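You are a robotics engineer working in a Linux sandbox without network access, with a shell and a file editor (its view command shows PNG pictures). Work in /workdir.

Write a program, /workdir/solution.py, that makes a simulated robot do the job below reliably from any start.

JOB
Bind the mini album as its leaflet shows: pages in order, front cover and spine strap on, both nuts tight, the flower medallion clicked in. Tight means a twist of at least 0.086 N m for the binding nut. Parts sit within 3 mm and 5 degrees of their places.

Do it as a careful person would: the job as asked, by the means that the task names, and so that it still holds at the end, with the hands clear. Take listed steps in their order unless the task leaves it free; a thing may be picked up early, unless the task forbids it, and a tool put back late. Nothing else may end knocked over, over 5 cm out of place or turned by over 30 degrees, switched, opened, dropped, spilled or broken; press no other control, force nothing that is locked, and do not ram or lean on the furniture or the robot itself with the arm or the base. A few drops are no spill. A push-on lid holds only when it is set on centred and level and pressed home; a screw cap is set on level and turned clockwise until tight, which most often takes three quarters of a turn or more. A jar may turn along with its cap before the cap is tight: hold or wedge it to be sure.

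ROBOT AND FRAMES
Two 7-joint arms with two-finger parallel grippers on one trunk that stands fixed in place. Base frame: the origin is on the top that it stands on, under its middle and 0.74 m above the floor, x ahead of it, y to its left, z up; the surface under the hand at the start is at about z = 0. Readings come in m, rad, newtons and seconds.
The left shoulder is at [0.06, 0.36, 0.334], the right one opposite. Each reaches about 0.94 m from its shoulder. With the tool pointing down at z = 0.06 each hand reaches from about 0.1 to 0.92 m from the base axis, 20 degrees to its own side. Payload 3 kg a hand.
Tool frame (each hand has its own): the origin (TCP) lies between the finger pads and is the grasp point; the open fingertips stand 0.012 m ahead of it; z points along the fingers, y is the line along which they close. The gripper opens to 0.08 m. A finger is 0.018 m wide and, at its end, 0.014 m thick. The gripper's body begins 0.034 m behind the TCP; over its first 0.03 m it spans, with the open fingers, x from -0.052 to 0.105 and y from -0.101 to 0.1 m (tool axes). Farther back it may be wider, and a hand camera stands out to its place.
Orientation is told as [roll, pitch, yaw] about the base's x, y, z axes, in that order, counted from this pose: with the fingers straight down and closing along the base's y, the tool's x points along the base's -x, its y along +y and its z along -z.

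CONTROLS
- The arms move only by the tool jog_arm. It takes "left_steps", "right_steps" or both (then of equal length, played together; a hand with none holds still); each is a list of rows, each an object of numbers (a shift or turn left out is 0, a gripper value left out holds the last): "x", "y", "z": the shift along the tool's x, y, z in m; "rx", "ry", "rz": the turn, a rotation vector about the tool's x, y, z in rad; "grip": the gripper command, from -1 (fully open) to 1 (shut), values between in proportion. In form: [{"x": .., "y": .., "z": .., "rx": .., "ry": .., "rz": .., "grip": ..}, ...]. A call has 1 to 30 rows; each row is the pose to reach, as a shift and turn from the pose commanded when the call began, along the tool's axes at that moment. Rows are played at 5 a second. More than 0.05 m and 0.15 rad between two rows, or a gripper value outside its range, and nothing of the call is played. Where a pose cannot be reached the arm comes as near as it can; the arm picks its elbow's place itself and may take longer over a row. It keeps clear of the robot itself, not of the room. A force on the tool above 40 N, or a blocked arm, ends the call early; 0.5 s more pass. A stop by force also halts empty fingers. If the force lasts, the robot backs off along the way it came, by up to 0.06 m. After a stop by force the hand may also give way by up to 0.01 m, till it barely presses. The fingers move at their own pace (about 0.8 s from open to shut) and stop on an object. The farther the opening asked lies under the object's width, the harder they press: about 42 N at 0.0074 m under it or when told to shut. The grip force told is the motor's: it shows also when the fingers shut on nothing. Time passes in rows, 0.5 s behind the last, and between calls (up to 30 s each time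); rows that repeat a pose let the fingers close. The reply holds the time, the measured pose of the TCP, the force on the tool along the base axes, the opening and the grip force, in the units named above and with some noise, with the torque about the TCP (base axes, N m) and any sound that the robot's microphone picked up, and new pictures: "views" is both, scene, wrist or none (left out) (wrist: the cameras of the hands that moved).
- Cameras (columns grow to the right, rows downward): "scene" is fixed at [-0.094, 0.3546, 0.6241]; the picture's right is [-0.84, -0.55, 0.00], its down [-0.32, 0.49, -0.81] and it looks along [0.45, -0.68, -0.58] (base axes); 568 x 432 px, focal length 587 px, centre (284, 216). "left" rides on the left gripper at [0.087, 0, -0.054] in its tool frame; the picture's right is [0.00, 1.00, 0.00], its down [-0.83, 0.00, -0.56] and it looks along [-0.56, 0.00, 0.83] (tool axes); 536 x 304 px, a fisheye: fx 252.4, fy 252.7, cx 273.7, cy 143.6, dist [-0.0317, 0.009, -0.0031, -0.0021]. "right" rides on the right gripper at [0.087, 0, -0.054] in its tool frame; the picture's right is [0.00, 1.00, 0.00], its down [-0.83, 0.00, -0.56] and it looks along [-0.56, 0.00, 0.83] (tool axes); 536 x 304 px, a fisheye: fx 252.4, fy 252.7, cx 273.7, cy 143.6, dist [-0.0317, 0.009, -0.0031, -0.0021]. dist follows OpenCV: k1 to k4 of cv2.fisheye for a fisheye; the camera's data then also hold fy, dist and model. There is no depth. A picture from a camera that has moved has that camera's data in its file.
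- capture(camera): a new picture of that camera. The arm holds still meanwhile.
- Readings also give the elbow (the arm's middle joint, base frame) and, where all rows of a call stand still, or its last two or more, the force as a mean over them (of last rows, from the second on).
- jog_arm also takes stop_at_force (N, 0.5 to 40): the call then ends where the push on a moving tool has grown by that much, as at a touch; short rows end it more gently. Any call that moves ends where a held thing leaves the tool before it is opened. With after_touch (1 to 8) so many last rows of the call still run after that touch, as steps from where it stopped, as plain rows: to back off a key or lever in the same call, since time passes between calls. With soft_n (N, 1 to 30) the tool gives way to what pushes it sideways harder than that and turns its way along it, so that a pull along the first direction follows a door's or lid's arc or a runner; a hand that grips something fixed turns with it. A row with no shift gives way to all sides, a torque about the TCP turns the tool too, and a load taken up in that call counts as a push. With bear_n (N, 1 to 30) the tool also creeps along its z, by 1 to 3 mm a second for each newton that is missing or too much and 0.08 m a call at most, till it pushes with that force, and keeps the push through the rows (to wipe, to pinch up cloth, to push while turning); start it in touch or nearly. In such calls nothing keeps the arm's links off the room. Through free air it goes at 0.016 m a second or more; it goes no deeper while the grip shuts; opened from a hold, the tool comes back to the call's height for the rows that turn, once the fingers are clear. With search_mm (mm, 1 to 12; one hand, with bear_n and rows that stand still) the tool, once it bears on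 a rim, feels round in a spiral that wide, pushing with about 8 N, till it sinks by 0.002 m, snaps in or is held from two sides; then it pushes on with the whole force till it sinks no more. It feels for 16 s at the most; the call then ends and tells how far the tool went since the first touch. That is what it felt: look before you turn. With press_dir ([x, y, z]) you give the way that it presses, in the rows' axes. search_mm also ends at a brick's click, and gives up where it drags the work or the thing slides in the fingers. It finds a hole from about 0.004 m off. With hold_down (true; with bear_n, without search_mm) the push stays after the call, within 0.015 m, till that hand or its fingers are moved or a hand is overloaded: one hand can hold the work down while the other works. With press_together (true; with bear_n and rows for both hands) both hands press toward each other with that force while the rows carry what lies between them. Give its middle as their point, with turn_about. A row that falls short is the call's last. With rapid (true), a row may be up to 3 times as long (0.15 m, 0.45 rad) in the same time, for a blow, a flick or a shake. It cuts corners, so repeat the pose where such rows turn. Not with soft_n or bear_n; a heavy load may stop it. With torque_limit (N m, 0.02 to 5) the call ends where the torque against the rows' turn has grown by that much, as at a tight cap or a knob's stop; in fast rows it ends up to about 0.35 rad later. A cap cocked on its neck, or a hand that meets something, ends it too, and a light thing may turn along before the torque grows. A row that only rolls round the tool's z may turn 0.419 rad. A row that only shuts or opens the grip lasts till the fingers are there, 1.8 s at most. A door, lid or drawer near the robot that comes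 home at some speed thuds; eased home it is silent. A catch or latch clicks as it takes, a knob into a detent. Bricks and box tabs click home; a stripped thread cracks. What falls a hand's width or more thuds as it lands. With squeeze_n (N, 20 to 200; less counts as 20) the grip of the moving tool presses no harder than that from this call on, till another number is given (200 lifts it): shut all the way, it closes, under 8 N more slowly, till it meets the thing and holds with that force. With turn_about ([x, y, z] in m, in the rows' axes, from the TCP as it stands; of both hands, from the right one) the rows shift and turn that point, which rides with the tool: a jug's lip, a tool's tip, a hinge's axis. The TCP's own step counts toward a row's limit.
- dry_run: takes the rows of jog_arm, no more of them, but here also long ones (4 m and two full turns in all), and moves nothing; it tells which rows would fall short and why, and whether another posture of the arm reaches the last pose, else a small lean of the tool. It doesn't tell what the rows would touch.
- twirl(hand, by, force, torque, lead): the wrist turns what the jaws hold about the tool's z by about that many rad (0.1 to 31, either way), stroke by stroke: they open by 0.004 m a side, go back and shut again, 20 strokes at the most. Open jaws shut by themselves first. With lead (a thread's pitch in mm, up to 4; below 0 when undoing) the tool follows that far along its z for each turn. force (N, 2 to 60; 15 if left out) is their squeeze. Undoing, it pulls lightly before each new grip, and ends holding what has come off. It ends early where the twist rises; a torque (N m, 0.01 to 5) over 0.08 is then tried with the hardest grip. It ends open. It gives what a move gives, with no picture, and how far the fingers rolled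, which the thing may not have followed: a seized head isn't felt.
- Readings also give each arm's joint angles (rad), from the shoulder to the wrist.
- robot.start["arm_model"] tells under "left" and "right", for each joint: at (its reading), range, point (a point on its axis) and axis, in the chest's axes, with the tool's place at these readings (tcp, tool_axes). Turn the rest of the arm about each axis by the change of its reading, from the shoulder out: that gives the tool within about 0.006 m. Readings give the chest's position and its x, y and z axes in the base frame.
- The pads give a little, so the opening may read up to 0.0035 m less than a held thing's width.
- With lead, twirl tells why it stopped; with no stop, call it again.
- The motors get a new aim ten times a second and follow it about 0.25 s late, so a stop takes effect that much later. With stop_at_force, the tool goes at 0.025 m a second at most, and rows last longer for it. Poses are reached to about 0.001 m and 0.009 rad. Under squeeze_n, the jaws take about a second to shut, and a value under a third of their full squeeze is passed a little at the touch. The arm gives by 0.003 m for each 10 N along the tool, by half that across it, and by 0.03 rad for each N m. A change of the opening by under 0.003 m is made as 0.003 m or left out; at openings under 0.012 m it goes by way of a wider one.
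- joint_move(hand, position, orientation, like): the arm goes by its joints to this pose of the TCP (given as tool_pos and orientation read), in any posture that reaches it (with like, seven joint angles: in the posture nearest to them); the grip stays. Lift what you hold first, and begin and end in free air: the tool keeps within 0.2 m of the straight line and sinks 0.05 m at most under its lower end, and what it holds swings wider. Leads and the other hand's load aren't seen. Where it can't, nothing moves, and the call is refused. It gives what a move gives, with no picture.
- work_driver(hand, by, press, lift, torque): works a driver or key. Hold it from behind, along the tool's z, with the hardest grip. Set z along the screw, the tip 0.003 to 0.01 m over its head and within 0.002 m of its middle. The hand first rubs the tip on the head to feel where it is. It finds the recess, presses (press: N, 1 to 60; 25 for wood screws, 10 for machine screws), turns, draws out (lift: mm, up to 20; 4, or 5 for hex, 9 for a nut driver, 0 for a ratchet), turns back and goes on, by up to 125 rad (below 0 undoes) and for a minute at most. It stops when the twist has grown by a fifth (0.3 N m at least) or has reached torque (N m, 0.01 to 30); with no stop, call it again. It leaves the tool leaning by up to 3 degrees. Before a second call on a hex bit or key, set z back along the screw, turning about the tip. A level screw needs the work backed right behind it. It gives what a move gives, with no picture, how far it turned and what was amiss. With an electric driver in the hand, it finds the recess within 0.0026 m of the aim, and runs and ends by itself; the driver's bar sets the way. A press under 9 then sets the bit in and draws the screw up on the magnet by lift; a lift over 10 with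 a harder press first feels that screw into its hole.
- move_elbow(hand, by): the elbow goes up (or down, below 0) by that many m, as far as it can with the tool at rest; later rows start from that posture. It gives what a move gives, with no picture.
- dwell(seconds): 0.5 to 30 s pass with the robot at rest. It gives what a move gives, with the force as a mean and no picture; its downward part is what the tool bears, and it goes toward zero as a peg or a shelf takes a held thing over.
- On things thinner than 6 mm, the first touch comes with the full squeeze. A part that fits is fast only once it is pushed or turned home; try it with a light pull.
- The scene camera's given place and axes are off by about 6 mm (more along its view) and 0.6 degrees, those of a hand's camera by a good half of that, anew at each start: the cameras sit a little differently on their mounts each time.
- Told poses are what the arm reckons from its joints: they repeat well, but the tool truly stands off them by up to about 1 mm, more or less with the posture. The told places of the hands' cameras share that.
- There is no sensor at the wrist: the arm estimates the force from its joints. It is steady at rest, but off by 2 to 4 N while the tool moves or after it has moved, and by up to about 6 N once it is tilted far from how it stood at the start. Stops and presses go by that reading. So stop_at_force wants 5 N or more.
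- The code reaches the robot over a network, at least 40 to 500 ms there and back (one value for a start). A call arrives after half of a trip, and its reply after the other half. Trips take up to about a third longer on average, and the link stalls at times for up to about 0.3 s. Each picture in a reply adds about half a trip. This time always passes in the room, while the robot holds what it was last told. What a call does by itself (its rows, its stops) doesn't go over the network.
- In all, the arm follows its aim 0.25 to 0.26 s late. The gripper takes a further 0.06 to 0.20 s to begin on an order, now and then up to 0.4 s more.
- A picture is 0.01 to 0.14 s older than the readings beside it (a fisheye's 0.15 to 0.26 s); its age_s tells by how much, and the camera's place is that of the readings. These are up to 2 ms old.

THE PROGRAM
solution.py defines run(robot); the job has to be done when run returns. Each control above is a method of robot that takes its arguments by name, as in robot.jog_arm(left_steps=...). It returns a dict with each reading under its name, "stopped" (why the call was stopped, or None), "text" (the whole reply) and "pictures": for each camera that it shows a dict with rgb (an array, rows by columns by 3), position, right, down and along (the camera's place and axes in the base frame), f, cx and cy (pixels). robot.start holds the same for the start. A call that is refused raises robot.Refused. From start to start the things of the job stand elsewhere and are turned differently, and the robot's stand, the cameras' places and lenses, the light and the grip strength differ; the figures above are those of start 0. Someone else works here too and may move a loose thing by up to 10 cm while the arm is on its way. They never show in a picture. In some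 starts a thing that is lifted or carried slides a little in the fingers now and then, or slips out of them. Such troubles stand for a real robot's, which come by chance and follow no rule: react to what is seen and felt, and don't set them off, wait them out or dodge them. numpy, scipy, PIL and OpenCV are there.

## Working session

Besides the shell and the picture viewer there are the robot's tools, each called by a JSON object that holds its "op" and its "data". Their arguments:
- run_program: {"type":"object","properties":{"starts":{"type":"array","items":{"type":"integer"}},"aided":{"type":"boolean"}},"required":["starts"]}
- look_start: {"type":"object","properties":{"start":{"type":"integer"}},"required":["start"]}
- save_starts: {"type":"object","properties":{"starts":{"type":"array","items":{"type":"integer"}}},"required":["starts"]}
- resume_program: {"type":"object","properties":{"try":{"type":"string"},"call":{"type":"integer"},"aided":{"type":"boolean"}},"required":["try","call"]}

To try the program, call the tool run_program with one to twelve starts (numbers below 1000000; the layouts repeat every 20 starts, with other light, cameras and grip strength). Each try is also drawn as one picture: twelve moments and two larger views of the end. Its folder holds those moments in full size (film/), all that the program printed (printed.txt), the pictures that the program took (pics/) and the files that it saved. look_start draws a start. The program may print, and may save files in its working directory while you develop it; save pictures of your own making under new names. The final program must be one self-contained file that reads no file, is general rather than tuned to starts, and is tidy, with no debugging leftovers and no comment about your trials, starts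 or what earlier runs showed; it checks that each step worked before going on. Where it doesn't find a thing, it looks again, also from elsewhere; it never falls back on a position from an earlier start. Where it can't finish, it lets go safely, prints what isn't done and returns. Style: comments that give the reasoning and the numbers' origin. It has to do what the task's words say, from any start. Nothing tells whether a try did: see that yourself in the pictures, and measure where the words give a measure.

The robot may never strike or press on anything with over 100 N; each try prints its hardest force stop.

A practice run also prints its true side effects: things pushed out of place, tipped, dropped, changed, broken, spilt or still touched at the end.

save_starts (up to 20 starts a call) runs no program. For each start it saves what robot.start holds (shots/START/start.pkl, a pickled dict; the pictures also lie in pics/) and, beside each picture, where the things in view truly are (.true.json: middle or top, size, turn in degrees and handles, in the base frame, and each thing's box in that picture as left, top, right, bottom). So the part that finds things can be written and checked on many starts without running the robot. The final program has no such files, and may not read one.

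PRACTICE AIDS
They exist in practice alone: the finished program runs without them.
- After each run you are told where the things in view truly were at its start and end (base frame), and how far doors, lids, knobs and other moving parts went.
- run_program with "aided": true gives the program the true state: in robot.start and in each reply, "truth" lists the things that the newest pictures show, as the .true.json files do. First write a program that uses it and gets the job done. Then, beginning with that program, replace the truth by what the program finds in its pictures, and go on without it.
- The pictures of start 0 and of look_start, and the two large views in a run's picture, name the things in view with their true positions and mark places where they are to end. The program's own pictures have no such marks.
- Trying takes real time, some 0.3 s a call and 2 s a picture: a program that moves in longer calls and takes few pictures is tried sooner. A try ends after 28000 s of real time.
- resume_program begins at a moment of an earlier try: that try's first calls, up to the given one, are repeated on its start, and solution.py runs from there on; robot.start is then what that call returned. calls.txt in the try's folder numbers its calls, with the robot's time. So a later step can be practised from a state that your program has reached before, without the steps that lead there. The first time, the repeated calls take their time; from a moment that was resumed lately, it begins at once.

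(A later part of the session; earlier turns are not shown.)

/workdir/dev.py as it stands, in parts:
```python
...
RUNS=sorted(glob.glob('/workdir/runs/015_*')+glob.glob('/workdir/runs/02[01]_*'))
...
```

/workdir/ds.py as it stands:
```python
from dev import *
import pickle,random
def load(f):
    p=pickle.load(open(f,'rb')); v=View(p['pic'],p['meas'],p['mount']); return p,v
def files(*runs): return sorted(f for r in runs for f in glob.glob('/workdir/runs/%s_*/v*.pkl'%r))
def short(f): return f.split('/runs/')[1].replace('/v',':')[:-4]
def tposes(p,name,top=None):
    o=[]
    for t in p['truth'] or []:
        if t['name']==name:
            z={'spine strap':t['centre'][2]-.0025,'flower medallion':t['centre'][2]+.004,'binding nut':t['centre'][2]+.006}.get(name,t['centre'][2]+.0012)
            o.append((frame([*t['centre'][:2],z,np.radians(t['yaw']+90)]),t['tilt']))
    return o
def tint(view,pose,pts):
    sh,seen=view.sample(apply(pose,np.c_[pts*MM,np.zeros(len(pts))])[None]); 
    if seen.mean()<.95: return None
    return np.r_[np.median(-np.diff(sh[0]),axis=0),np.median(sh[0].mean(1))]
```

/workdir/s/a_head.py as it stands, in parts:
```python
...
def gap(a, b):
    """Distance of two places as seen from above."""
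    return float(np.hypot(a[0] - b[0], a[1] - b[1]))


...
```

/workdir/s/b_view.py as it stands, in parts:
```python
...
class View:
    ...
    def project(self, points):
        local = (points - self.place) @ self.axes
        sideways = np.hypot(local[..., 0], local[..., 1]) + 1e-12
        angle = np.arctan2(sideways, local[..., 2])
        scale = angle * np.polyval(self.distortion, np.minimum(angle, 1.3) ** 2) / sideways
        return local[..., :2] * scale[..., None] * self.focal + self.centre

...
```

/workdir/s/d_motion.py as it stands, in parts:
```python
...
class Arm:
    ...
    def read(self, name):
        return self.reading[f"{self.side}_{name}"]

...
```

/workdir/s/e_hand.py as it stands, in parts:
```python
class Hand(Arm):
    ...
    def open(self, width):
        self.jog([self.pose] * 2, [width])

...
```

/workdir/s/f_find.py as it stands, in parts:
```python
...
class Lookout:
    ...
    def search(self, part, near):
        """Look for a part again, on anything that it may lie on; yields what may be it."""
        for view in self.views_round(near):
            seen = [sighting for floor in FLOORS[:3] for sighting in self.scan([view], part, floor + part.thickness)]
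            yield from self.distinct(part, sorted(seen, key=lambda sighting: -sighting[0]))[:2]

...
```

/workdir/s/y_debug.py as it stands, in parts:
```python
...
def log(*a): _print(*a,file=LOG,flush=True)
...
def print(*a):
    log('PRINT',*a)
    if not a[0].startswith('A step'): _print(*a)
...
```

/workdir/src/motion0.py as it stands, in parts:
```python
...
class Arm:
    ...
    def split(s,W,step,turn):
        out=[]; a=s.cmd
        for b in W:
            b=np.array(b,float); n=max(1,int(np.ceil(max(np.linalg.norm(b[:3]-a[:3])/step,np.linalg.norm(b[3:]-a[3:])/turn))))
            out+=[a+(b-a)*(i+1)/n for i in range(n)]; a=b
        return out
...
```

{"op": "run_program", "data": {"starts": [200,201,203,204,206,209,211,213,216,219], "aided": true}}

```text
start 200: the program ran to its end; ended at 584 s after 446 calls; force stops 1, the hardest at 40 N; side effects: none; picture: runs/048_start200/film.png
truly, at the start (base frame, m): album back cover middle [0.261, -0.221, 0.012], turned 97.0 degrees; album page middle [0.434, -0.427, 0.017], turned -88.0 degrees; album page middle [0.425, -0.075, 0.017], turned -88.0 degrees; album page middle [0.432, -0.339, 0.017], turned -88.0 degrees; album page middle [0.427, -0.163, 0.017], turned -88.0 degrees; album front cover middle [0.429, -0.251, 0.018], turned -88.0 degrees; spine strap middle [0.203, -0.059, 0.021], turned -65.0 degrees; binding nut middle [0.224, -0.385, 0.014], turned 112.0 degrees; binding nut middle [0.225, -0.431, 0.014], turned 112.0 degrees; flower medallion middle [0.224, -0.105, 0.02], turned -65.0 degrees; album leaflet middle [0.617, -0.204, 0.133], turned -90.0 degrees; brush glue middle [0.445, 0.07, 0.068], turned -90.0 degrees; navy card back middle [0.452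, 0.14, 0.019], turned -90.0 degrees; nut board middle [0.233, -0.408, 0.004], turned -68.0 degrees; inked core middle [0.38, 0.07, 0.02], turned -90.0 degrees; charm leaflet middle [0.634, 0.31, 0.133], turned -90.0 degrees
truly, at the end (base frame, m): album back cover middle [0.279, -0.221, 0.012], turned 97.0 degrees; album page middle [0.434, -0.427, 0.017], turned -88.0 degrees; album page middle [0.425, -0.075, 0.017], turned -88.0 degrees; album page middle [0.432, -0.339, 0.017], turned -88.0 degrees; album page middle [0.427, -0.163, 0.017], turned -88.0 degrees; album front cover middle [0.429, -0.251, 0.018], turned -88.0 degrees; spine strap middle [0.238, -0.086, 0.013], turned -71.0 degrees; binding nut middle [0.276, -0.222, 0.011], turned 43.0 degrees; binding nut middle [0.225, -0.431, 0.014], turned 112.0 degrees; flower medallion middle [0.293, -0.176, 0.007], turned 10.0 degrees; trim board middle [0.216, -0.085, 0.008], turned -65.0 degrees; glass cabochon middle [0.3, 0.07, 0.018], turned -90.0 degrees; inked core middle [0.38, 0.07, 0.02], turned -90.0 degrees; brass bezel middle [0.309, 0.14, 0.012], turned -90.0 degrees; right layer board middle [0.375, 0.105, 0.022], turned -90.0 degrees; brush glue middle [0.445, 0.07, 0.068], turned -90.0 degrees

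start 201: the program ran to its end; ended at 808 s after 580 calls; force stops 0; side effects: none; picture: runs/048_start201/film.png
truly, at the start (base frame, m): album back cover middle [0.266, -0.117, 0.012], turned 78.0 degrees; album page middle [0.438, -0.301, 0.017], turned -88.0 degrees; album page middle [0.429, 0.051, 0.017], turned -88.0 degrees; album page middle [0.436, -0.213, 0.017], turned -88.0 degrees; album page middle [0.431, -0.037, 0.017], turned -88.0 degrees; album front cover middle [0.434, -0.125, 0.018], turned -88.0 degrees; spine strap middle [0.234, 0.051, 0.021], turned -83.0 degrees; binding nut middle [0.208, -0.284, 0.014], turned 105.0 degrees; flower medallion middle [0.241, 0.001, 0.02], turned -83.0 degrees; album leaflet middle [0.625, -0.049, 0.133], turned -92.0 degrees; brush glue middle [0.445, 0.17, 0.068], turned -90.0 degrees; inked core middle [0.38, 0.17, 0.02], turned -90.0 degrees; navy card back middle [0.452, 0.24, 0.019], turned -90.0 degrees; page board middle [0.434, -0.125, 0.008], turned -88.0 degrees; right layer board middle [0.375, 0.205, 0.022], turned -90.0 degrees; picture disc middle [0.38, 0.24, 0.019], turned -90.0 degrees
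truly, at the end (base frame, m): album back cover middle [0.27, -0.116, 0.012], turned 81.0 degrees; album page middle [0.438, -0.301, 0.017], turned -88.0 degrees; album page middle [0.429, 0.051, 0.017], turned -88.0 degrees; album page middle [0.436, -0.213, 0.017], turned -88.0 degrees; album page middle [0.431, -0.037, 0.017], turned -88.0 degrees; album front cover middle [0.434, -0.125, 0.018], turned -88.0 degrees; spine strap middle [0.294, -0.061, 0.005], turned 92.0 degrees; binding nut middle [0.178, -0.249, 0.014], turned 83.0 degrees; binding nut middle [0.27, -0.135, 0.009], turned 38.0 degrees; flower medallion middle [0.271, -0.108, 0.01], turned -169.0 degrees; trim board middle [0.237, 0.025, 0.008], turned -83.0 degrees; page board middle [0.434, -0.125, 0.008], turned -88.0 degrees; nut board middle [0.201, -0.26, 0.004], turned -75.0 degrees; glass cabochon middle [0.3, 0.17, 0.018], turned -90.0 degrees; inked core middle [0.38, 0.17, 0.02], turned -90.0 degrees; brush glue middle [0.445, 0.17, 0.068], turned -90.0 degrees

start 203: the program ran to its end; ended at 654 s after 580 calls; force stops 0; side effects: none; picture: runs/048_start203/film.png
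truly, at the start (base frame, m): album back cover middle [0.271, -0.089, 0.012], turned -114.0 degrees; album page middle [0.436, -0.304, 0.017], turned -90.0 degrees; album page middle [0.434, 0.048, 0.017], turned -90.0 degrees; album page middle [0.436, -0.216, 0.017], turned -90.0 degrees; album page middle [0.435, -0.04, 0.017], turned -90.0 degrees; album front cover middle [0.435, -0.128, 0.018], turned -90.0 degrees; spine strap middle [0.303, 0.081, 0.021], turned -97.0 degrees; binding nut middle [0.273, -0.221, 0.014], turned 94.0 degrees; binding nut middle [0.284, -0.286, 0.014], turned -11.0 degrees; flower medallion middle [0.297, 0.031, 0.02], turned -97.0 degrees; brush glue middle [0.445, 0.17, 0.068], turned -90.0 degrees; album leaflet middle [0.604, -0.168, 0.133], turned -92.0 degrees; navy card back middle [0.452, 0.24, 0.019], turned -90.0 degrees; inked core middle [0.38, 0.17, 0.02], turned -90.0 degrees; picture disc middle [0.38, 0.24, 0.019], turned -90.0 degrees; right layer board middle [0.375, 0.205, 0.022], turned -90.0 degrees
truly, at the end (base frame, m): album back cover middle [0.271, -0.089, 0.012], turned -114.0 degrees; album page middle [0.436, -0.304, 0.017], turned -90.0 degrees; album page middle [0.434, 0.048, 0.017], turned -90.0 degrees; album page middle [0.436, -0.216, 0.017], turned -90.0 degrees; album page middle [0.435, -0.04, 0.017], turned -90.0 degrees; album front cover middle [0.435, -0.128, 0.018], turned -90.0 degrees; spine strap middle [0.315, 0.005, 0.013], turned 41.0 degrees; binding nut middle [0.277, -0.165, 0.008], turned -173.0 degrees; binding nut middle [0.284, -0.286, 0.014], turned -11.0 degrees; flower medallion middle [0.277, -0.056, 0.007], turned 173.0 degrees; trim board middle [0.3, 0.055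, 0.008], turned -97.0 degrees; glass cabochon middle [0.3, 0.17, 0.018], turned -90.0 degrees; inked core middle [0.38, 0.17, 0.02], turned -90.0 degrees; page board middle [0.435, -0.128, 0.008], turned -90.0 degrees; brush glue middle [0.445, 0.17, 0.068], turned -90.0 degrees; right layer board middle [0.375, 0.205, 0.022], turned -90.0 degrees

start 204: the program ran to its end; ended at 693 s after 516 calls; force stops 1, the hardest at 40 N; side effects: none; picture: runs/048_start204/film.png
truly, at the start (base frame, m): album back cover middle [0.245, -0.128, 0.012], turned -77.0 degrees; album page middle [0.441, -0.337, 0.017], turned -87.0 degrees; album page middle [0.425, 0.015, 0.017], turned -87.0 degrees; album page middle [0.437, -0.249, 0.017], turned -87.0 degrees; album page middle [0.429, -0.073, 0.017], turned -87.0 degrees; album front cover middle [0.433, -0.161, 0.018], turned -87.0 degrees; spine strap middle [0.162, 0.034, 0.021], turned -62.0 degrees; binding nut middle [0.292, -0.248, 0.014], turned 91.0 degrees; binding nut middle [0.293, -0.298, 0.014], turned 91.0 degrees; flower medallion middle [0.186, -0.01, 0.02], turned -62.0 degrees; album leaflet middle [0.613, -0.053, 0.133], turned -89.0 degrees; brush glue middle [0.445, 0.17, 0.068], turned -90.0 degrees; nut board middle [0.292, -0.273, 0.004], turned -89.0 degrees; page board middle [0.433, -0.161, 0.008], turned -87.0 degrees; inked core middle [0.38, 0.17, 0.02], turned -90.0 degrees; navy card back middle [0.452, 0.24, 0.019], turned -90.0 degrees
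truly, at the end (base frame, m): album back cover middle [0.245, -0.128, 0.012], turned -77.0 degrees; album page middle [0.441, -0.337, 0.017], turned -87.0 degrees; album page middle [0.425, 0.015, 0.017], turned -87.0 degrees; album page middle [0.437, -0.249, 0.017], turned -87.0 degrees; album page middle [0.429, -0.073, 0.017], turned -87.0 degrees; album front cover middle [0.433, -0.161, 0.018], turned -87.0 degrees; spine strap middle [0.179, -0.005, 0.013], turned -66.0 degrees; binding nut middle [0.278, -0.186, 0.006], turned 91.0 degrees; binding nut middle [0.293, -0.298, 0.014], turned 91.0 degrees; flower medallion middle [0.312, -0.002, 0.007], turned -152.0 degrees; trim board middle [0.176, 0.002, 0.008], turned -63.0 degrees; glass cabochon middle [0.3, 0.17, 0.018], turned -90.0 degrees; inked core middle [0.38, 0.17, 0.02], turned -90.0 degrees; brass bezel middle [0.309, 0.24, 0.012], turned -90.0 degrees; right layer board middle [0.375, 0.205, 0.022], turned -90.0 degrees; nut board middle [0.292, -0.273, 0.004], turned -89.0 degrees

start 206: the program ran to its end; ended at 960 s after 697 calls; force stops 0; side effects: none; picture: runs/048_start206/film.png
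truly, at the start (base frame, m): album back cover middle [0.201, -0.082, 0.012], turned -61.0 degrees; album page middle [0.387, -0.287, 0.017], turned -88.0 degrees; album page middle [0.376, 0.065, 0.017], turned -88.0 degrees; album page middle [0.384, -0.199, 0.017], turned -88.0 degrees; album page middle [0.379, -0.023, 0.017], turned -88.0 degrees; album front cover middle [0.381, -0.111, 0.018], turned -88.0 degrees; spine strap middle [0.222, 0.081, 0.021], turned -100.0 degrees; binding nut middle [0.21, -0.233, 0.014], turned 66.0 degrees; binding nut middle [0.19, -0.278, 0.014], turned 66.0 degrees; flower medallion middle [0.213, 0.032, 0.02], turned -100.0 degrees; brush glue middle [0.395, 0.22, 0.068], turned -90.0 degrees; album leaflet middle [0.57, -0.042, 0.133], turned -87.0 degrees; inked core middle [0.33, 0.22, 0.02], turned -90.0 degrees; navy card back middle [0.402, 0.29, 0.019], turned -90.0 degrees; right layer board middle [0.325, 0.255, 0.022], turned -90.0 degrees; picture disc middle [0.33, 0.29, 0.019], turned -90.0 degrees
truly, at the end (base frame, m): album back cover middle [0.201, -0.082, 0.012], turned -61.0 degrees; album page middle [0.387, -0.287, 0.017], turned -88.0 degrees; album page middle [0.376, 0.065, 0.017], turned -88.0 degrees; album page middle [0.384, -0.199, 0.017], turned -88.0 degrees; album page middle [0.379, -0.023, 0.017], turned -88.0 degrees; album front cover middle [0.381, -0.111, 0.018], turned -88.0 degrees; spine strap middle [0.23, -0.042, 0.008], turned 79.0 degrees; binding nut middle [0.189, -0.106, 0.011], turned 104.0 degrees; binding nut middle [0.19, -0.278, 0.014], turned 66.0 degrees; flower medallion middle [0.238, -0.089, 0.01], turned -39.0 degrees; page board middle [0.381, -0.111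, 0.008], turned -88.0 degrees; nut board middle [0.2, -0.255, 0.004], turned -114.0 degrees; album leaflet middle [0.57, -0.042, 0.133], turned -87.0 degrees; trim board middle [0.217, 0.055, 0.008], turned -100.0 degrees; brush glue middle [0.395, 0.22, 0.068], turned -90.0 degrees

start 209: the program ran to its end; ended at 862 s after 654 calls; force stops 0; side effects: none; picture: runs/048_start209/film.png
truly, at the start (base frame, m): album back cover middle [0.231, -0.104, 0.012], turned -17.0 degrees; album page middle [0.379, -0.292, 0.017], turned -92.0 degrees; album page middle [0.388, 0.06, 0.017], turned -92.0 degrees; album page middle [0.381, -0.204, 0.017], turned -92.0 degrees; album page middle [0.386, -0.028, 0.017], turned -92.0 degrees; album front cover middle [0.384, -0.116, 0.018], turned -92.0 degrees; spine strap middle [0.202, 0.106, 0.021], turned -116.0 degrees; binding nut middle [0.25, -0.224, 0.014], turned -42.0 degrees; binding nut middle [0.245, -0.305, 0.014], turned 10.0 degrees; flower medallion middle [0.18, 0.061, 0.02], turned -116.0 degrees; brush glue middle [0.395, 0.22, 0.068], turned -90.0 degrees; album leaflet middle [0.578, -0.149, 0.133], turned -88.0 degrees; navy card back middle [0.402, 0.29, 0.019], turned -90.0 degrees; inked core middle [0.33, 0.22, 0.02], turned -90.0 degrees; right layer board middle [0.325, 0.255, 0.022], turned -90.0 degrees; picture disc middle [0.33, 0.29, 0.019], turned -90.0 degrees
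truly, at the end (base frame, m):

start 211: the program ran to its end; ended at 858 s after 567 calls; force stops 0; side effects: none; picture: runs/048_start211/film.png
truly, at the start (base frame, m): album back cover middle [0.187, -0.067, 0.012], turned -115.0 degrees; album page middle [0.36, -0.269, 0.017], turned -91.0 degrees; album page middle [0.368, 0.083, 0.017], turned -91.0 degrees; album page middle [0.362, -0.181, 0.017], turned -91.0 degrees; album page middle [0.366, -0.005, 0.017], turned -91.0 degrees; album front cover middle [0.364, -0.093, 0.018], turned -91.0 degrees; spine strap middle [0.165, 0.085, 0.021], turned -82.0 degrees; binding nut middle [0.168, -0.246, 0.014], turned -87.0 degrees; binding nut middle [0.195, -0.286, 0.014], turned 109.0 degrees; flower medallion middle [0.172, 0.035, 0.02], turned -82.0 degrees; album leaflet middle [0.558, -0.119, 0.133], turned -83.0 degrees; brush glue middle [0.395, 0.22, 0.068], turned -90.0 degrees; page board middle [0.364, -0.093, 0.008], turned -91.0 degrees; navy card back middle [0.402, 0.29, 0.019], turned -90.0 degrees; inked core middle [0.33, 0.22, 0.02], turned -90.0 degrees; charm leaflet middle [0.584, 0.46, 0.133], turned -90.0 degrees
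truly, at the end (base frame, m): album back cover middle [0.186, -0.068, 0.012], turned -115.0 degrees; album page middle [0.36, -0.269, 0.017], turned -91.0 degrees; album page middle [0.368, 0.083, 0.017], turned -91.0 degrees; album page middle [0.362, -0.181, 0.017], turned -91.0 degrees; album page middle [0.366, -0.005, 0.017], turned -91.0 degrees; album front cover middle [0.364, -0.093, 0.018], turned -91.0 degrees; spine strap middle [0.219, -0.029, 0.005], turned 46.0 degrees; binding nut middle [0.205, -0.067, 0.009], turned 52.0 degrees; binding nut middle [0.195, -0.286, 0.014], turned 109.0 degrees; flower medallion middle [0.18, -0.024, 0.007], turned 141.0 degrees; trim board middle [0.168, 0.057, 0.008], turned -82.0 degrees; page board middle [0.364, -0.093, 0.008], turned -91.0 degrees; nut board middle [0.187, -0.262, 0.004], turned -71.0 degrees; glass cabochon middle [0.25, 0.22, 0.018], turned -90.0 degrees; inked core middle [0.33, 0.22, 0.02], turned -90.0 degrees; brush glue middle [0.395, 0.22, 0.068], turned -90.0 degrees

start 213: the program ran to its end; ended at 1196 s after 713 calls; force stops 0; side effects: none; picture: runs/048_start213/film.png
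truly, at the start (base frame, m): album back cover middle [0.179, -0.071, 0.012], turned 108.0 degrees; album page middle [0.382, -0.241, 0.017], turned -88.0 degrees; album page middle [0.372, 0.111, 0.017], turned -88.0 degrees; album page middle [0.379, -0.153, 0.017], turned -88.0 degrees; album page middle [0.375, 0.023, 0.017], turned -88.0 degrees; album front cover middle [0.377, -0.065, 0.018], turned -88.0 degrees; spine strap middle [0.203, 0.09, 0.021], turned -116.0 degrees; binding nut middle [0.143, -0.167, 0.014], turned 67.0 degrees; binding nut middle [0.11, -0.225, 0.014], turned 55.0 degrees; flower medallion middle [0.181, 0.046, 0.02], turned -116.0 degrees; brush glue middle [0.395, 0.22, 0.068], turned -90.0 degrees; album leaflet middle [0.568, -0.03, 0.133], turned -88.0 degrees; navy card back middle [0.402, 0.29, 0.019], turned -90.0 degrees; inked core middle [0.33, 0.22, 0.02], turned -90.0 degrees; charm leaflet middle [0.584, 0.46, 0.133], turned -90.0 degrees; right layer board middle [0.325, 0.255, 0.022], turned -90.0 degrees
truly, at the end (base frame, m): album back cover middle [0.188, -0.098, 0.012], turned 108.0 degrees; album page middle [0.382, -0.241, 0.017], turned -88.0 degrees; album page middle [0.372, 0.111, 0.017], turned -88.0 degrees; album page middle [0.379, -0.153, 0.017], turned -88.0 degrees; album page middle [0.375, 0.023, 0.017], turned -88.0 degrees; album front cover middle [0.377, -0.065, 0.018], turned -88.0 degrees; spine strap middle [0.193, -0.109, 0.008], turned -72.0 degrees; binding nut middle [0.143, -0.167, 0.014], turned 67.0 degrees; binding nut middle [0.18, -0.139, 0.008], turned -15.0 degrees; flower medallion middle [0.183, -0.012, 0.007], turned 161.0 degrees; page board middle [0.377, -0.065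, 0.008], turned -88.0 degrees; album leaflet middle [0.568, -0.03, 0.133], turned -88.0 degrees; nut board middle [0.124, -0.204, 0.004], turned -125.0 degrees; trim board middle [0.191, 0.067, 0.008], turned -116.0 degrees

start 216: the program ran to its end; ended at 707 s after 606 calls; force stops 0; side effects: none; picture: runs/048_start216/film.png
truly, at the start (base frame, m): album back cover middle [0.278, -0.112, 0.012], turned -99.0 degrees; album page middle [0.444, -0.34, 0.017], turned -86.0 degrees; album page middle [0.418, 0.011, 0.017], turned -86.0 degrees; album page middle [0.438, -0.252, 0.017], turned -86.0 degrees; album page middle [0.425, -0.076, 0.017], turned -86.0 degrees; album front cover middle [0.431, -0.164, 0.018], turned -86.0 degrees; spine strap middle [0.247, 0.048, 0.021], turned -86.0 degrees; binding nut middle [0.3, -0.232, 0.014], turned 66.0 degrees; binding nut middle [0.28, -0.277, 0.014], turned 66.0 degrees; flower medallion middle [0.243, -0.015, 0.017], turned -27.0 degrees; album leaflet middle [0.63, -0.045, 0.133], turned -91.0 degrees; brush glue middle [0.445, 0.17, 0.068], turned -90.0 degrees; navy card back middle [0.452, 0.24, 0.019], turned -90.0 degrees; inked core middle [0.38, 0.17, 0.02], turned -90.0 degrees; right layer board middle [0.375, 0.205, 0.022], turned -90.0 degrees; picture disc middle [0.38, 0.24, 0.019], turned -90.0 degrees
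truly, at the end (base frame, m): album back cover middle [0.278, -0.115, 0.012], turned -99.0 degrees; album page middle [0.444, -0.34, 0.017], turned -86.0 degrees; album page middle [0.418, 0.011, 0.017], turned -86.0 degrees; album page middle [0.438, -0.252, 0.017], turned -86.0 degrees; album page middle [0.425, -0.076, 0.017], turned -86.0 degrees; album front cover middle [0.431, -0.164, 0.018], turned -86.0 degrees; spine strap middle [0.277, -0.074, 0.005], turned 77.0 degrees; binding nut middle [0.301, -0.232, 0.014], turned 66.0 degrees; binding nut middle [0.3, -0.108, 0.009], turned 73.0 degrees; flower medallion middle [0.228, -0.06, 0.007], turned 16.0 degrees; trim board middle [0.249, 0.022, 0.008], turned -86.0 degrees; page board middle [0.431, -0.164, 0.008], turned -86.0 degrees; nut board middle [0.29, -0.255, 0.004], turned -114.0 degrees; glass cabochon middle [0.3, 0.17, 0.018], turned -90.0 degrees; inked core middle [0.38, 0.17, 0.02], turned -90.0 degrees; brush glue middle [0.445, 0.17, 0.068], turned -90.0 degrees

start 219: the program ran to its end; ended at 1056 s after 619 calls; force stops 0; side effects: none; picture: runs/048_start219/film.png
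truly, at the start (base frame, m): album back cover middle [0.159, -0.081, 0.012], turned -80.0 degrees; album page middle [0.313, -0.33, 0.017], turned -94.0 degrees; album page middle [0.339, 0.021, 0.017], turned -94.0 degrees; album page middle [0.32, -0.242, 0.017], turned -94.0 degrees; album page middle [0.333, -0.066, 0.017], turned -94.0 degrees; album front cover middle [0.326, -0.154, 0.018], turned -94.0 degrees; spine strap middle [0.17, 0.124, 0.021], turned -110.0 degrees; binding nut middle [0.123, -0.171, 0.014], turned 86.0 degrees; binding nut middle [0.119, -0.221, 0.014], turned 86.0 degrees; flower medallion middle [0.153, 0.077, 0.02], turned -110.0 degrees; album leaflet middle [0.515, -0.095, 0.133], turned -89.0 degrees; brush glue middle [0.345, 0.22, 0.068], turned -90.0 degrees; page board middle [0.326, -0.154, 0.008], turned -94.0 degrees; navy card back middle [0.352, 0.29, 0.019], turned -90.0 degrees
truly, at the end (base frame, m): album back cover middle [0.159, -0.081, 0.012], turned -80.0 degrees; album page middle [0.313, -0.33, 0.017], turned -94.0 degrees; album page middle [0.339, 0.021, 0.017], turned -94.0 degrees; album page middle [0.32, -0.242, 0.017], turned -94.0 degrees; album page middle [0.333, -0.066, 0.017], turned -94.0 degrees; album front cover middle [0.326, -0.154, 0.018], turned -94.0 degrees; spine strap middle [0.131, -0.001, 0.005], turned 78.0 degrees; binding nut middle [0.123, -0.171, 0.014], turned 86.0 degrees; binding nut middle [0.171, -0.167, 0.008], turned 84.0 degrees; flower medallion middle [0.164, 0.015, 0.007], turned 133.0 degrees; page board middle [0.326, -0.154, 0.008], turned -94.0 degrees; album leaflet middle [0.515, -0.095, 0.133], turned -89.0 degrees; nut board middle [0.121, -0.196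, 0.004], turned -94.0 degrees; trim board middle [0.161, 0.095, 0.008], turned -110.0 degrees; charm leaflet middle [0.534, 0.46, 0.133], turned -90.0 degrees; brush glue middle [0.345, 0.22, 0.068], turned -90.0 degrees
```

```bash
cd /workdir; for d in runs/048_*; do echo "== $d"; grep -E "LANDED|RESULT|PRINT|Error" $d/log.txt | grep -v "slipped" | sed -E 's/LANDED [a-z]* //; s/\.0//g; s/RESULT [a-z]* /R /' | cut -c1-130 | tr '\n' ';' | sed 's/, /,/g'; echo; done
```

```text
== runs/048_start200
nut [([279,-219,11],43,90,[0,22])];PRINT the binding nut is not to be found;R nut FAILED at 1;medallion [([293,-176,7],10,180,[0,13])];PRINT the flower medallion is not to be found;R medallion FAILED at 1;strap [([219,-78,13],-69,0,[8,17])];PRINT the fingers have no room round the spine strap;PRINT the fingers have no room round the spine strap;PRINT the fingers have no room round the spine strap;R strap FAILED at 1;
== runs/048_start201
nut [([331,-165,6],39,0,[0,12])];nut [([300,-131,9],40,0,[3,15])];PRINT the fingers have no room round the binding nut;nut [([270,-134,9],38,0,[3,15])];R nut ok;medallion [([254,-50,7],-147,0,[0,13])];PRINT the fingers have no room round the flower medallion;medallion [([251,-48,7],-170,0,[0,13])];PRINT the fingers have no room round the flower medallion;PRINT the fingers have no room round the flower medallion;medallion [([271,-108,10],-168,0,[3,16])];PRINT the fingers have no room round the flower medallion;R medallion ok;strap [([294,-61,5],92,180,[0,9])];PRINT the fingers missed the spine strap;PRINT the fingers missed the spine strap;PRINT the fingers missed the spine strap;R strap FAILED at 1;
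== runs/048_start203
nut [([286,-93,9],119,180,[3,15])];nut [];PRINT the binding nut is not to be found;R nut FAILED at 2;medallion [([275,-71,10],-143,0,[3,16])];medallion [([286,-38,7],-150,0,[0,13])];medallion [([279,-56,7],173,2,[0,14])];R medallion ok;PRINT the fingers missed the spine strap;PRINT the fingers missed the spine strap;PRINT the fingers missed the spine strap;R strap FAILED at 1;
== runs/048_start204
nut [([266,-141,9],89,0,[3,15])];nut [([283,-207,6],91,0,[0,12])];nut [([279,-186,6],91,0,[0,12])];R nut ok;medallion [([210,-61,7],-110,0,[0,13])];medallion [([207,-61,7],-159,0,[0,13])];medallion [([228,-56,7],-142,180,[0,13])];PRINT the flower medallion is not to be found;R medallion FAILED at 3;strap [([174,-4,13],-66,0,[8,17])];PRINT the fingers have no room round the spine strap;PRINT the fingers have no room round the spine strap;PRINT the fingers have no room round the spine strap;R strap FAILED at 1;
== runs/048_start206
nut [([213,-73,9],60,0,[3,15])];PRINT the fingers have no room round the binding nut;nut [([189,-106,11],104,90,[0,22])];PRINT the binding nut is not to be found;R nut FAILED at 2;medallion [([238,-89,10],-39,180,[3,16])];PRINT the flower medallion is not to be found;R medallion FAILED at 1;strap [([166,44,14],-104,10,[1,26])];strap [([230,-42,8],79,110,[1,16])];PRINT the spine strap is not to be found;R strap FAILED at 2;
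== runs/048_start209
nut [([251,-136,9],-44,0,[3,15])];nut [];PRINT the binding nut is not to be found;R nut FAILED at 2;medallion [([180,61,20],-116,0,[13,27])];PRINT the flower medallion is not to be found;R medallion FAILED at 1;strap [([202,106,21],-116,0,[16,25])];PRINT the fingers missed the spine strap;PRINT the fingers missed the spine strap;PRINT the fingers missed the spine strap;R strap FAILED at 1;
== runs/048_start211
nut [([196,-60,9],47,180,[3,15])];nut [([204,-64,9],51,180,[3,15])];nut [([205,-65,9],49,180,[3,15])];R nut ok;medallion [([173,30,23],-91,0,[16,29])];medallion [([180,-23,7],141,174,[-2,15])];PRINT the flower medallion is not to be found;R medallion FAILED at 2;strap [([188,64,17],-99,7,[7,26])];strap [([215,-33,5],46,178,[-1,11])];PRINT the fingers missed the spine strap;PRINT the fingers missed the spine strap;PRINT the fingers missed the spine strap;R strap FAILED at 2;
== runs/048_start213
nut [([179,-116,8],19,90,[-3,19])];PRINT the binding nut is not to be found;R nut FAILED at 1;medallion [([185,-34,7],-143,3,[-1,14])];medallion [([181,46,20],-144,0,[13,27])];medallion [([183,-12,7],161,0,[0,13])];R medallion ok;strap [([197,-146,5],-74,0,[0,9])];strap [([185,-91,8],-72,0,[3,12])];PRINT the fingers have no room round the spine strap;PRINT the fingers have no room round the spine strap;strap [([193,-109,8],-72,0,[3,12])];PRINT the spine strap is not to be found;R strap FAILED at 3;
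== runs/048_start216
nut [([291,-176,6],73,0,[0,12])];PRINT the fingers have no room round the binding nut;nut [([285,-133,9],72,0,[3,15])];nut [([301,-107,9],72,0,[3,15])];R nut ok;medallion [([245,-63,7],44,180,[0,13])];PRINT the flower medallion is not to be found;R medallion FAILED at 1;strap [([293,-68,5],-102,0,[0,9])];strap [([290,-75,5],-98,0,[0,9])];PRINT the fingers have no room round the spine strap;PRINT the fingers have no room round the spine strap;strap [([277,-74,5],77,177,[-1,12])];PRINT the fingers missed the spine strap;PRINT the fingers missed the spine strap;PRINT the fingers missed the spine strap;R strap FAILED at 3;
== runs/048_start219
nut [([123,-171,14],86,0,[8,20]),([171,-167,8],84,90,[-3,19])];PRINT the binding nut is not to be found;R nut FAILED at 1;medallion [([158,-85,10],-117,0,[3,16])];medallion [([159,2,7],-174,0,[0,13])];medallion [([164,13,7],130,0,[0,13])];R medallion ok;strap [([131,-1,5],78,110,[-2,13])];PRINT the spine strap is not to be found;R strap FAILED at 1;
```

```bash
cd /workdir && cat > crop.py <<'X'
"""crop.py NAME TILTMIN RUNS... : crops round a part in close pictures, one per landing"""
from ds import *
import sys
name,tmin,tmax=sys.argv[1],float(sys.argv[2]),float(sys.argv[3]); per=int(sys.argv[4]); ims=[]; seen={}
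for f in files(*sys.argv[5:]):
    p,v=load(f)
    if p['meas'][2]>.13 or p['load']: continue
    for t in p['truth'] or []:
        if t['name']==name and tmin<=t['tilt']<=tmax and gap(t['centre'],p['meas'])<.07:
            key=(f.split('/')[-2],round(t['centre'][0],2),round(t['centre'][1],2))
            if seen.get(key,0)>=per: continue
            u=v.project(np.array(t['centre'])); h=75 if 'strap' in name else 38
            if not(h/2<u[0]<536-h/2 and h/2<u[1]<230): continue
            seen[key]=seen.get(key,0)+1
            im=cv2.getRectSubPix(p['pic']['rgb'][...,::-1].copy(),(2*h,2*h),tuple(map(float,u))); im=cv2.resize(im,(228,228),interpolation=cv2.INTER_CUBIC)
            cv2.putText(im,short(f)[9:]+' %d'%t['tilt'],(3,12),0,.42,(255,255,255),1); ims.append(im)
print(len(ims)); ims=ims[:30]
while len(ims)%6: ims.append(ims[0]*0)
cv2.imwrite('/tmp/%s.png'%name.split()[1],np.vstack([np.hstack(ims[i:i+6]) for i in range(0,len(ims),6)]))
X
python crop.py "binding nut" 45 180 2 048; python crop.py "flower medallion" 45 180 2 048; python crop.py "spine strap" 45 180 2 048; python - <<'X'
import cv2,numpy as np
cv2.imwrite('/tmp/o.png',np.vstack([cv2.imread('/tmp/%s.png'%n)[:456] for n in ('nut','medallion','strap')]))
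X
```

```text
17
13
12
```

View /tmp/o.png

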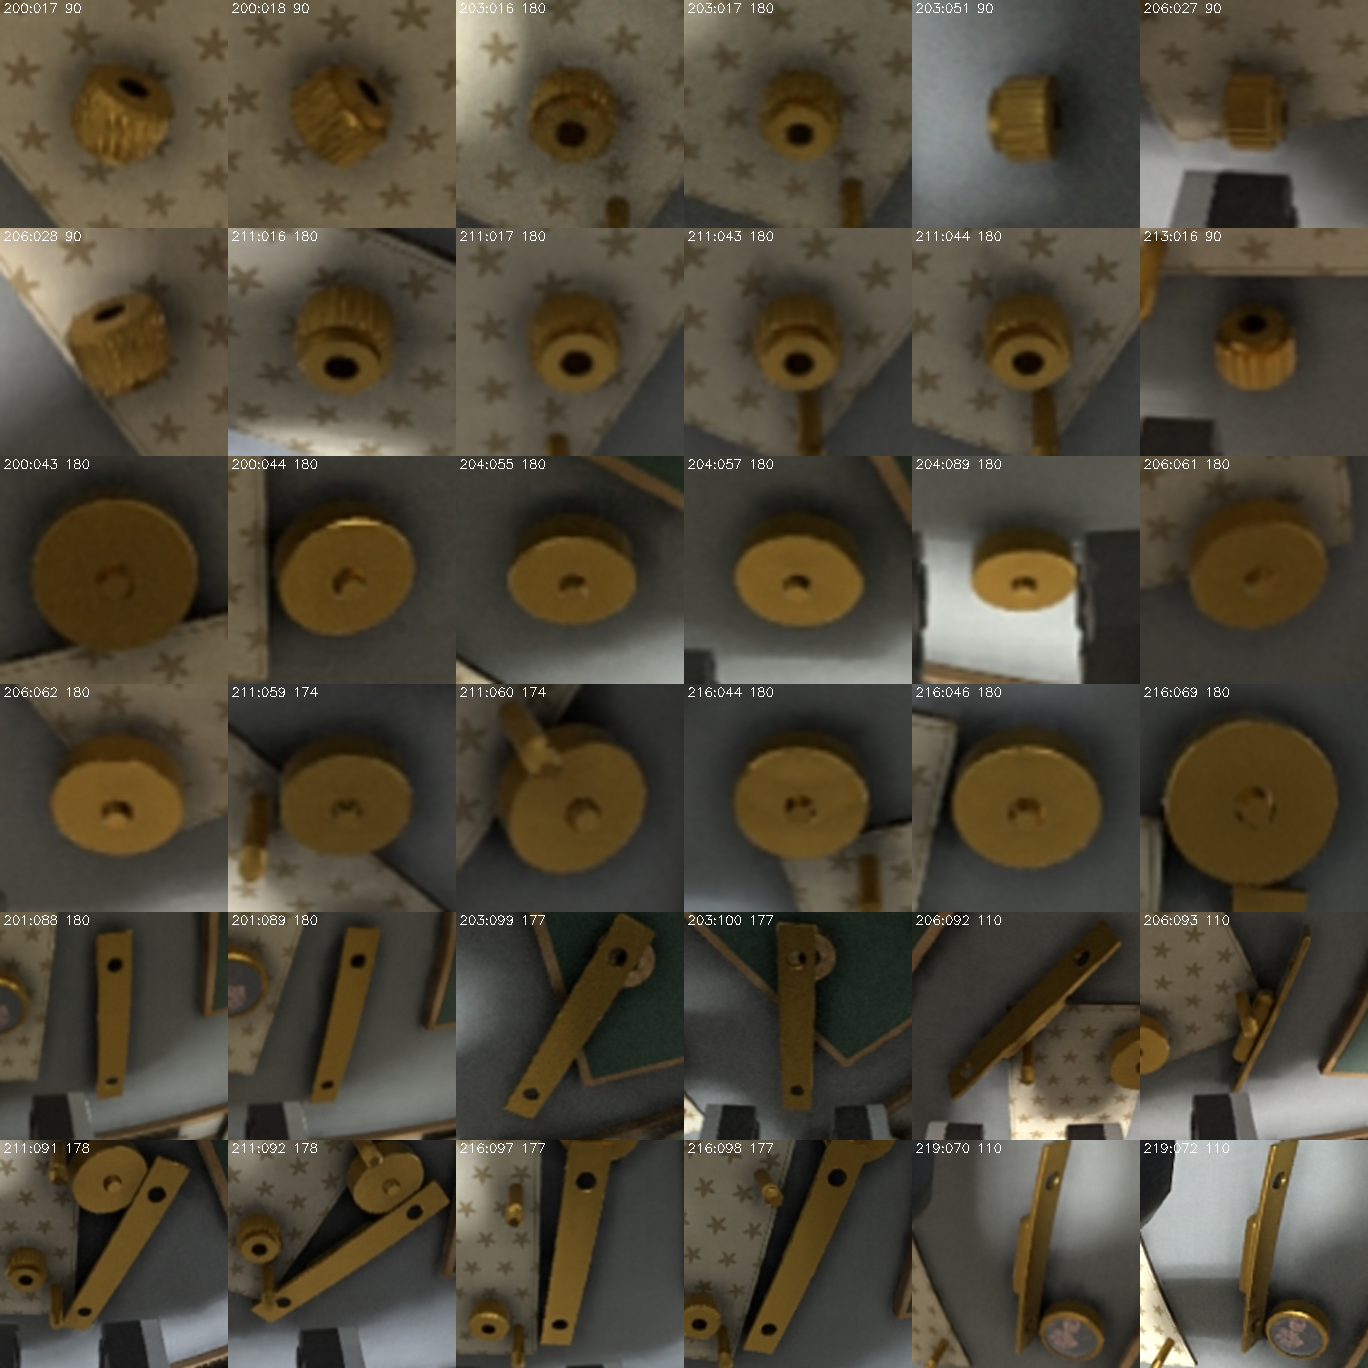

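```bash
cd /workdir && cat > t43.py <<'X'
import glob,re,numpy as np,sys
for d in sorted(glob.glob('runs/%s_*'%sys.argv[1])):
    L=open(d+'/log.txt').read().split('\n')
    for i,l in enumerate(L):
        if l.startswith('DROPPING'):
            p=np.array(eval(l[l.index('['):])); 
            held=[x for x in L[:i] if x.startswith('see_load')][-1]; h=eval(re.search(r'held (\[[^]]*\])',held)[1])
            j=next(k for k in range(i,len(L)) if L[k].startswith('LANDED')); q=np.array(eval(re.search(r'(\[[^]]*\])',L[j-1])[1]))
            land=eval(L[j][L[j].index('['):]); land=min(land,key=lambda t:np.hypot(*(np.array(t[0][:2])-q[:2]))) if land else None
            print(d[-3:],l.split()[2][:5],'z%d'%p[2],'run %3d'%np.hypot(*(q-p)[:2]),'turn %4d'%abs(q[3]-p[3]),'tilt %4d'%(h[4]+p[4]),'->',land and (land[2],int(land[3][0]),'off %d'%np.hypot(*(np.array(land[0][:2])-q[:2]))))
X
python t43.py 048 | sort -k2,2 -k5,5n | awk '{printf "%s%s", $0, (NR%2?"   |   ":"\n")}'; echo; for f in $(grep -l "\(nut\|strap\|medallion\) has slipped" runs/0{2,3,4}[0-7]_*/log.txt runs/0[23][89]_*/log.txt); do echo $f; grep -A14 "\(nut\|strap\) has slipped" $f | grep -E "^close_in" | sed -E 's/.*\(.T./T/' | head -3; done
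```

```text
200 medal z65 run   0 turn    2 tilt    0 -> (180, 0, 'off 39')   |   201 medal z60 run   0 turn    4 tilt    0 -> (0, 3, 'off 0')
219 medal z65 run   0 turn 6279 tilt  251 -> (0, 3, 'off 4')   |   206 medal z65 run   5 turn    3 tilt    2 -> (180, 3, 'off 33')
203 medal z65 run   7 turn  246 tilt    2 -> (2, 0, 'off 12')   |   211 medal z65 run   8 turn  248 tilt    0 -> (0, 16, 'off 11')
211 medal z65 run   8 turn  253 tilt    2 -> (174, -2, 'off 20')   |   203 medal z65 run   9 turn  237 tilt   -2 -> (0, 0, 'off 21')
203 medal z65 run  10 turn  248 tilt    0 -> (0, 3, 'off 12')   |   201 medal z65 run  11 turn  242 tilt   -2 -> (0, 0, 'off 17')
204 medal z65 run  12 turn  210 tilt   -5 -> (0, 0, 'off 15')   |   213 medal z65 run  13 turn  210 tilt   -1 -> (0, 13, 'off 20')
204 medal z65 run  14 turn  233 tilt    0 -> (180, 0, 'off 27')   |   219 medal z65 run  14 turn  216 tilt   -2 -> (0, 0, 'off 16')
204 medal z65 run  15 turn  215 tilt    3 -> (0, 0, 'off 20')   |   216 medal z65 run  27 turn   18 tilt  380 -> (180, 0, 'off 8')
213 medal z65 run  33 turn    0 tilt    3 -> (3, -1, 'off 54')   |   219 medal z65 run  43 turn    0 tilt    2 -> (0, 0, 'off 56')
201 medal z65 run  46 turn   83 tilt    0 -> (0, 0, 'off 54')   |   209 medal z65 run  46 turn    7 tilt   -1 -> (0, 13, 'off 71')
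213 medal z65 run  66 turn    0 tilt    3 -> (0, 0, 'off 76')   |   200 nut z65 run   0 turn 6281 tilt  248 -> (90, 0, 'off 19')
203 nut z65 run   0 turn    2 tilt    0 -> (180, 3, 'off 25')   |   204 nut z65 run   0 turn    5 tilt    0 -> (0, 3, 'off 11')
211 nut z65 run   0 turn    1 tilt   -2 -> (180, 3, 'off 1')   |   211 nut z65 run   0 turn    2 tilt   -2 -> (180, 3, 'off 2')
213 nut z65 run   0 turn    0 tilt  344 -> (90, -3, 'off 26')   |   216 nut z65 run   1 turn    0 tilt   -2 -> (0, 3, 'off 3')
216 nut z65 run  10 turn    2 tilt   -2 -> (0, 3, 'off 11')   |   206 nut z65 run  13 turn    2 tilt    0 -> (0, 3, 'off 24')
201 nut z65 run  16 turn    0 tilt   -1 -> (0, 3, 'off 19')   |   201 nut z65 run  17 turn   18 tilt    0 -> (0, 3, 'off 25')
211 nut z65 run  21 turn    0 tilt  126 -> (180, 3, 'off 20')   |   206 nut z65 run  27 turn    5 tilt   -2 -> (90, 0, 'off 39')
209 nut z65 run  29 turn    1 tilt   -2 -> None   |   209 nut z65 run  29 turn    2 tilt   -3 -> (0, 3, 'off 29')
204 nut z65 run  30 turn    6 tilt    2 -> (0, 0, 'off 59')   |   203 nut z65 run  33 turn    0 tilt    3 -> None
216 nut z65 run  42 turn    1 tilt    0 -> (0, 0, 'off 45')   |   204 nut z65 run  61 turn    0 tilt   -2 -> (0, 0, 'off 80')
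219 nut z65 run  62 turn    3 tilt  253 -> (90, -3, 'off 67')   |   201 nut z65 run  77 turn    0 tilt  251 -> (0, 0, 'off 74')
213 strap z60 run   0 turn    0 tilt    0 -> (0, 3, 'off 0')   |   213 strap z65 run   0 turn    7 tilt    0 -> (0, 3, 'off 9')
216 strap z65 run   0 turn    7 tilt    0 -> (177, -1, 'off 18')   |   219 strap z65 run   4 turn  243 tilt    1 -> (110, -2, 'off 58')
206 strap z65 run  14 turn  221 tilt    0 -> (10, 1, 'off 33')   |   213 strap z65 run  15 turn   94 tilt  219 -> (0, 0, 'off 18')
216 strap z65 run  17 turn    2 tilt    0 -> (0, 0, 'off 18')   |   211 strap z65 run  18 turn  187 tilt    2 -> (7, 7, 'off 24')
216 strap z65 run  18 turn    0 tilt    3 -> (0, 0, 'off 26')   |   209 strap z65 run  19 turn  246 tilt  123 -> (0, 16, 'off 89')
200 strap z65 run  27 turn  151 tilt    0 -> (0, 8, 'off 31')   |   206 strap z65 run  31 turn  188 tilt   41 -> (110, 1, 'off 6')
211 strap z65 run  35 turn    5 tilt    2 -> (178, -1, 'off 25')   |   201 strap z65 run  56 turn    1 tilt    0 -> (180, 0, 'off 52')
204 strap z65 run  65 turn  125 tilt    0 -> (0, 8, 'off 97')   |   
runs/045_start114/log.txt
T, [241.0, -134.0, 21.0], 471, 0, [16.0, 25.0]))
runs/047_start108/log.txt
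T, [150.0, -233.0, 14.0], 1815, 0, [8.0, 20.0]))
T, [138.0, -195.0, 14.0], 2688, 0, [8.0, 20.0]))
runs/047_start119/log.txt
T, [119.0, -221.0, 14.0], 3072, 0, [8.0, 20.0]))
```

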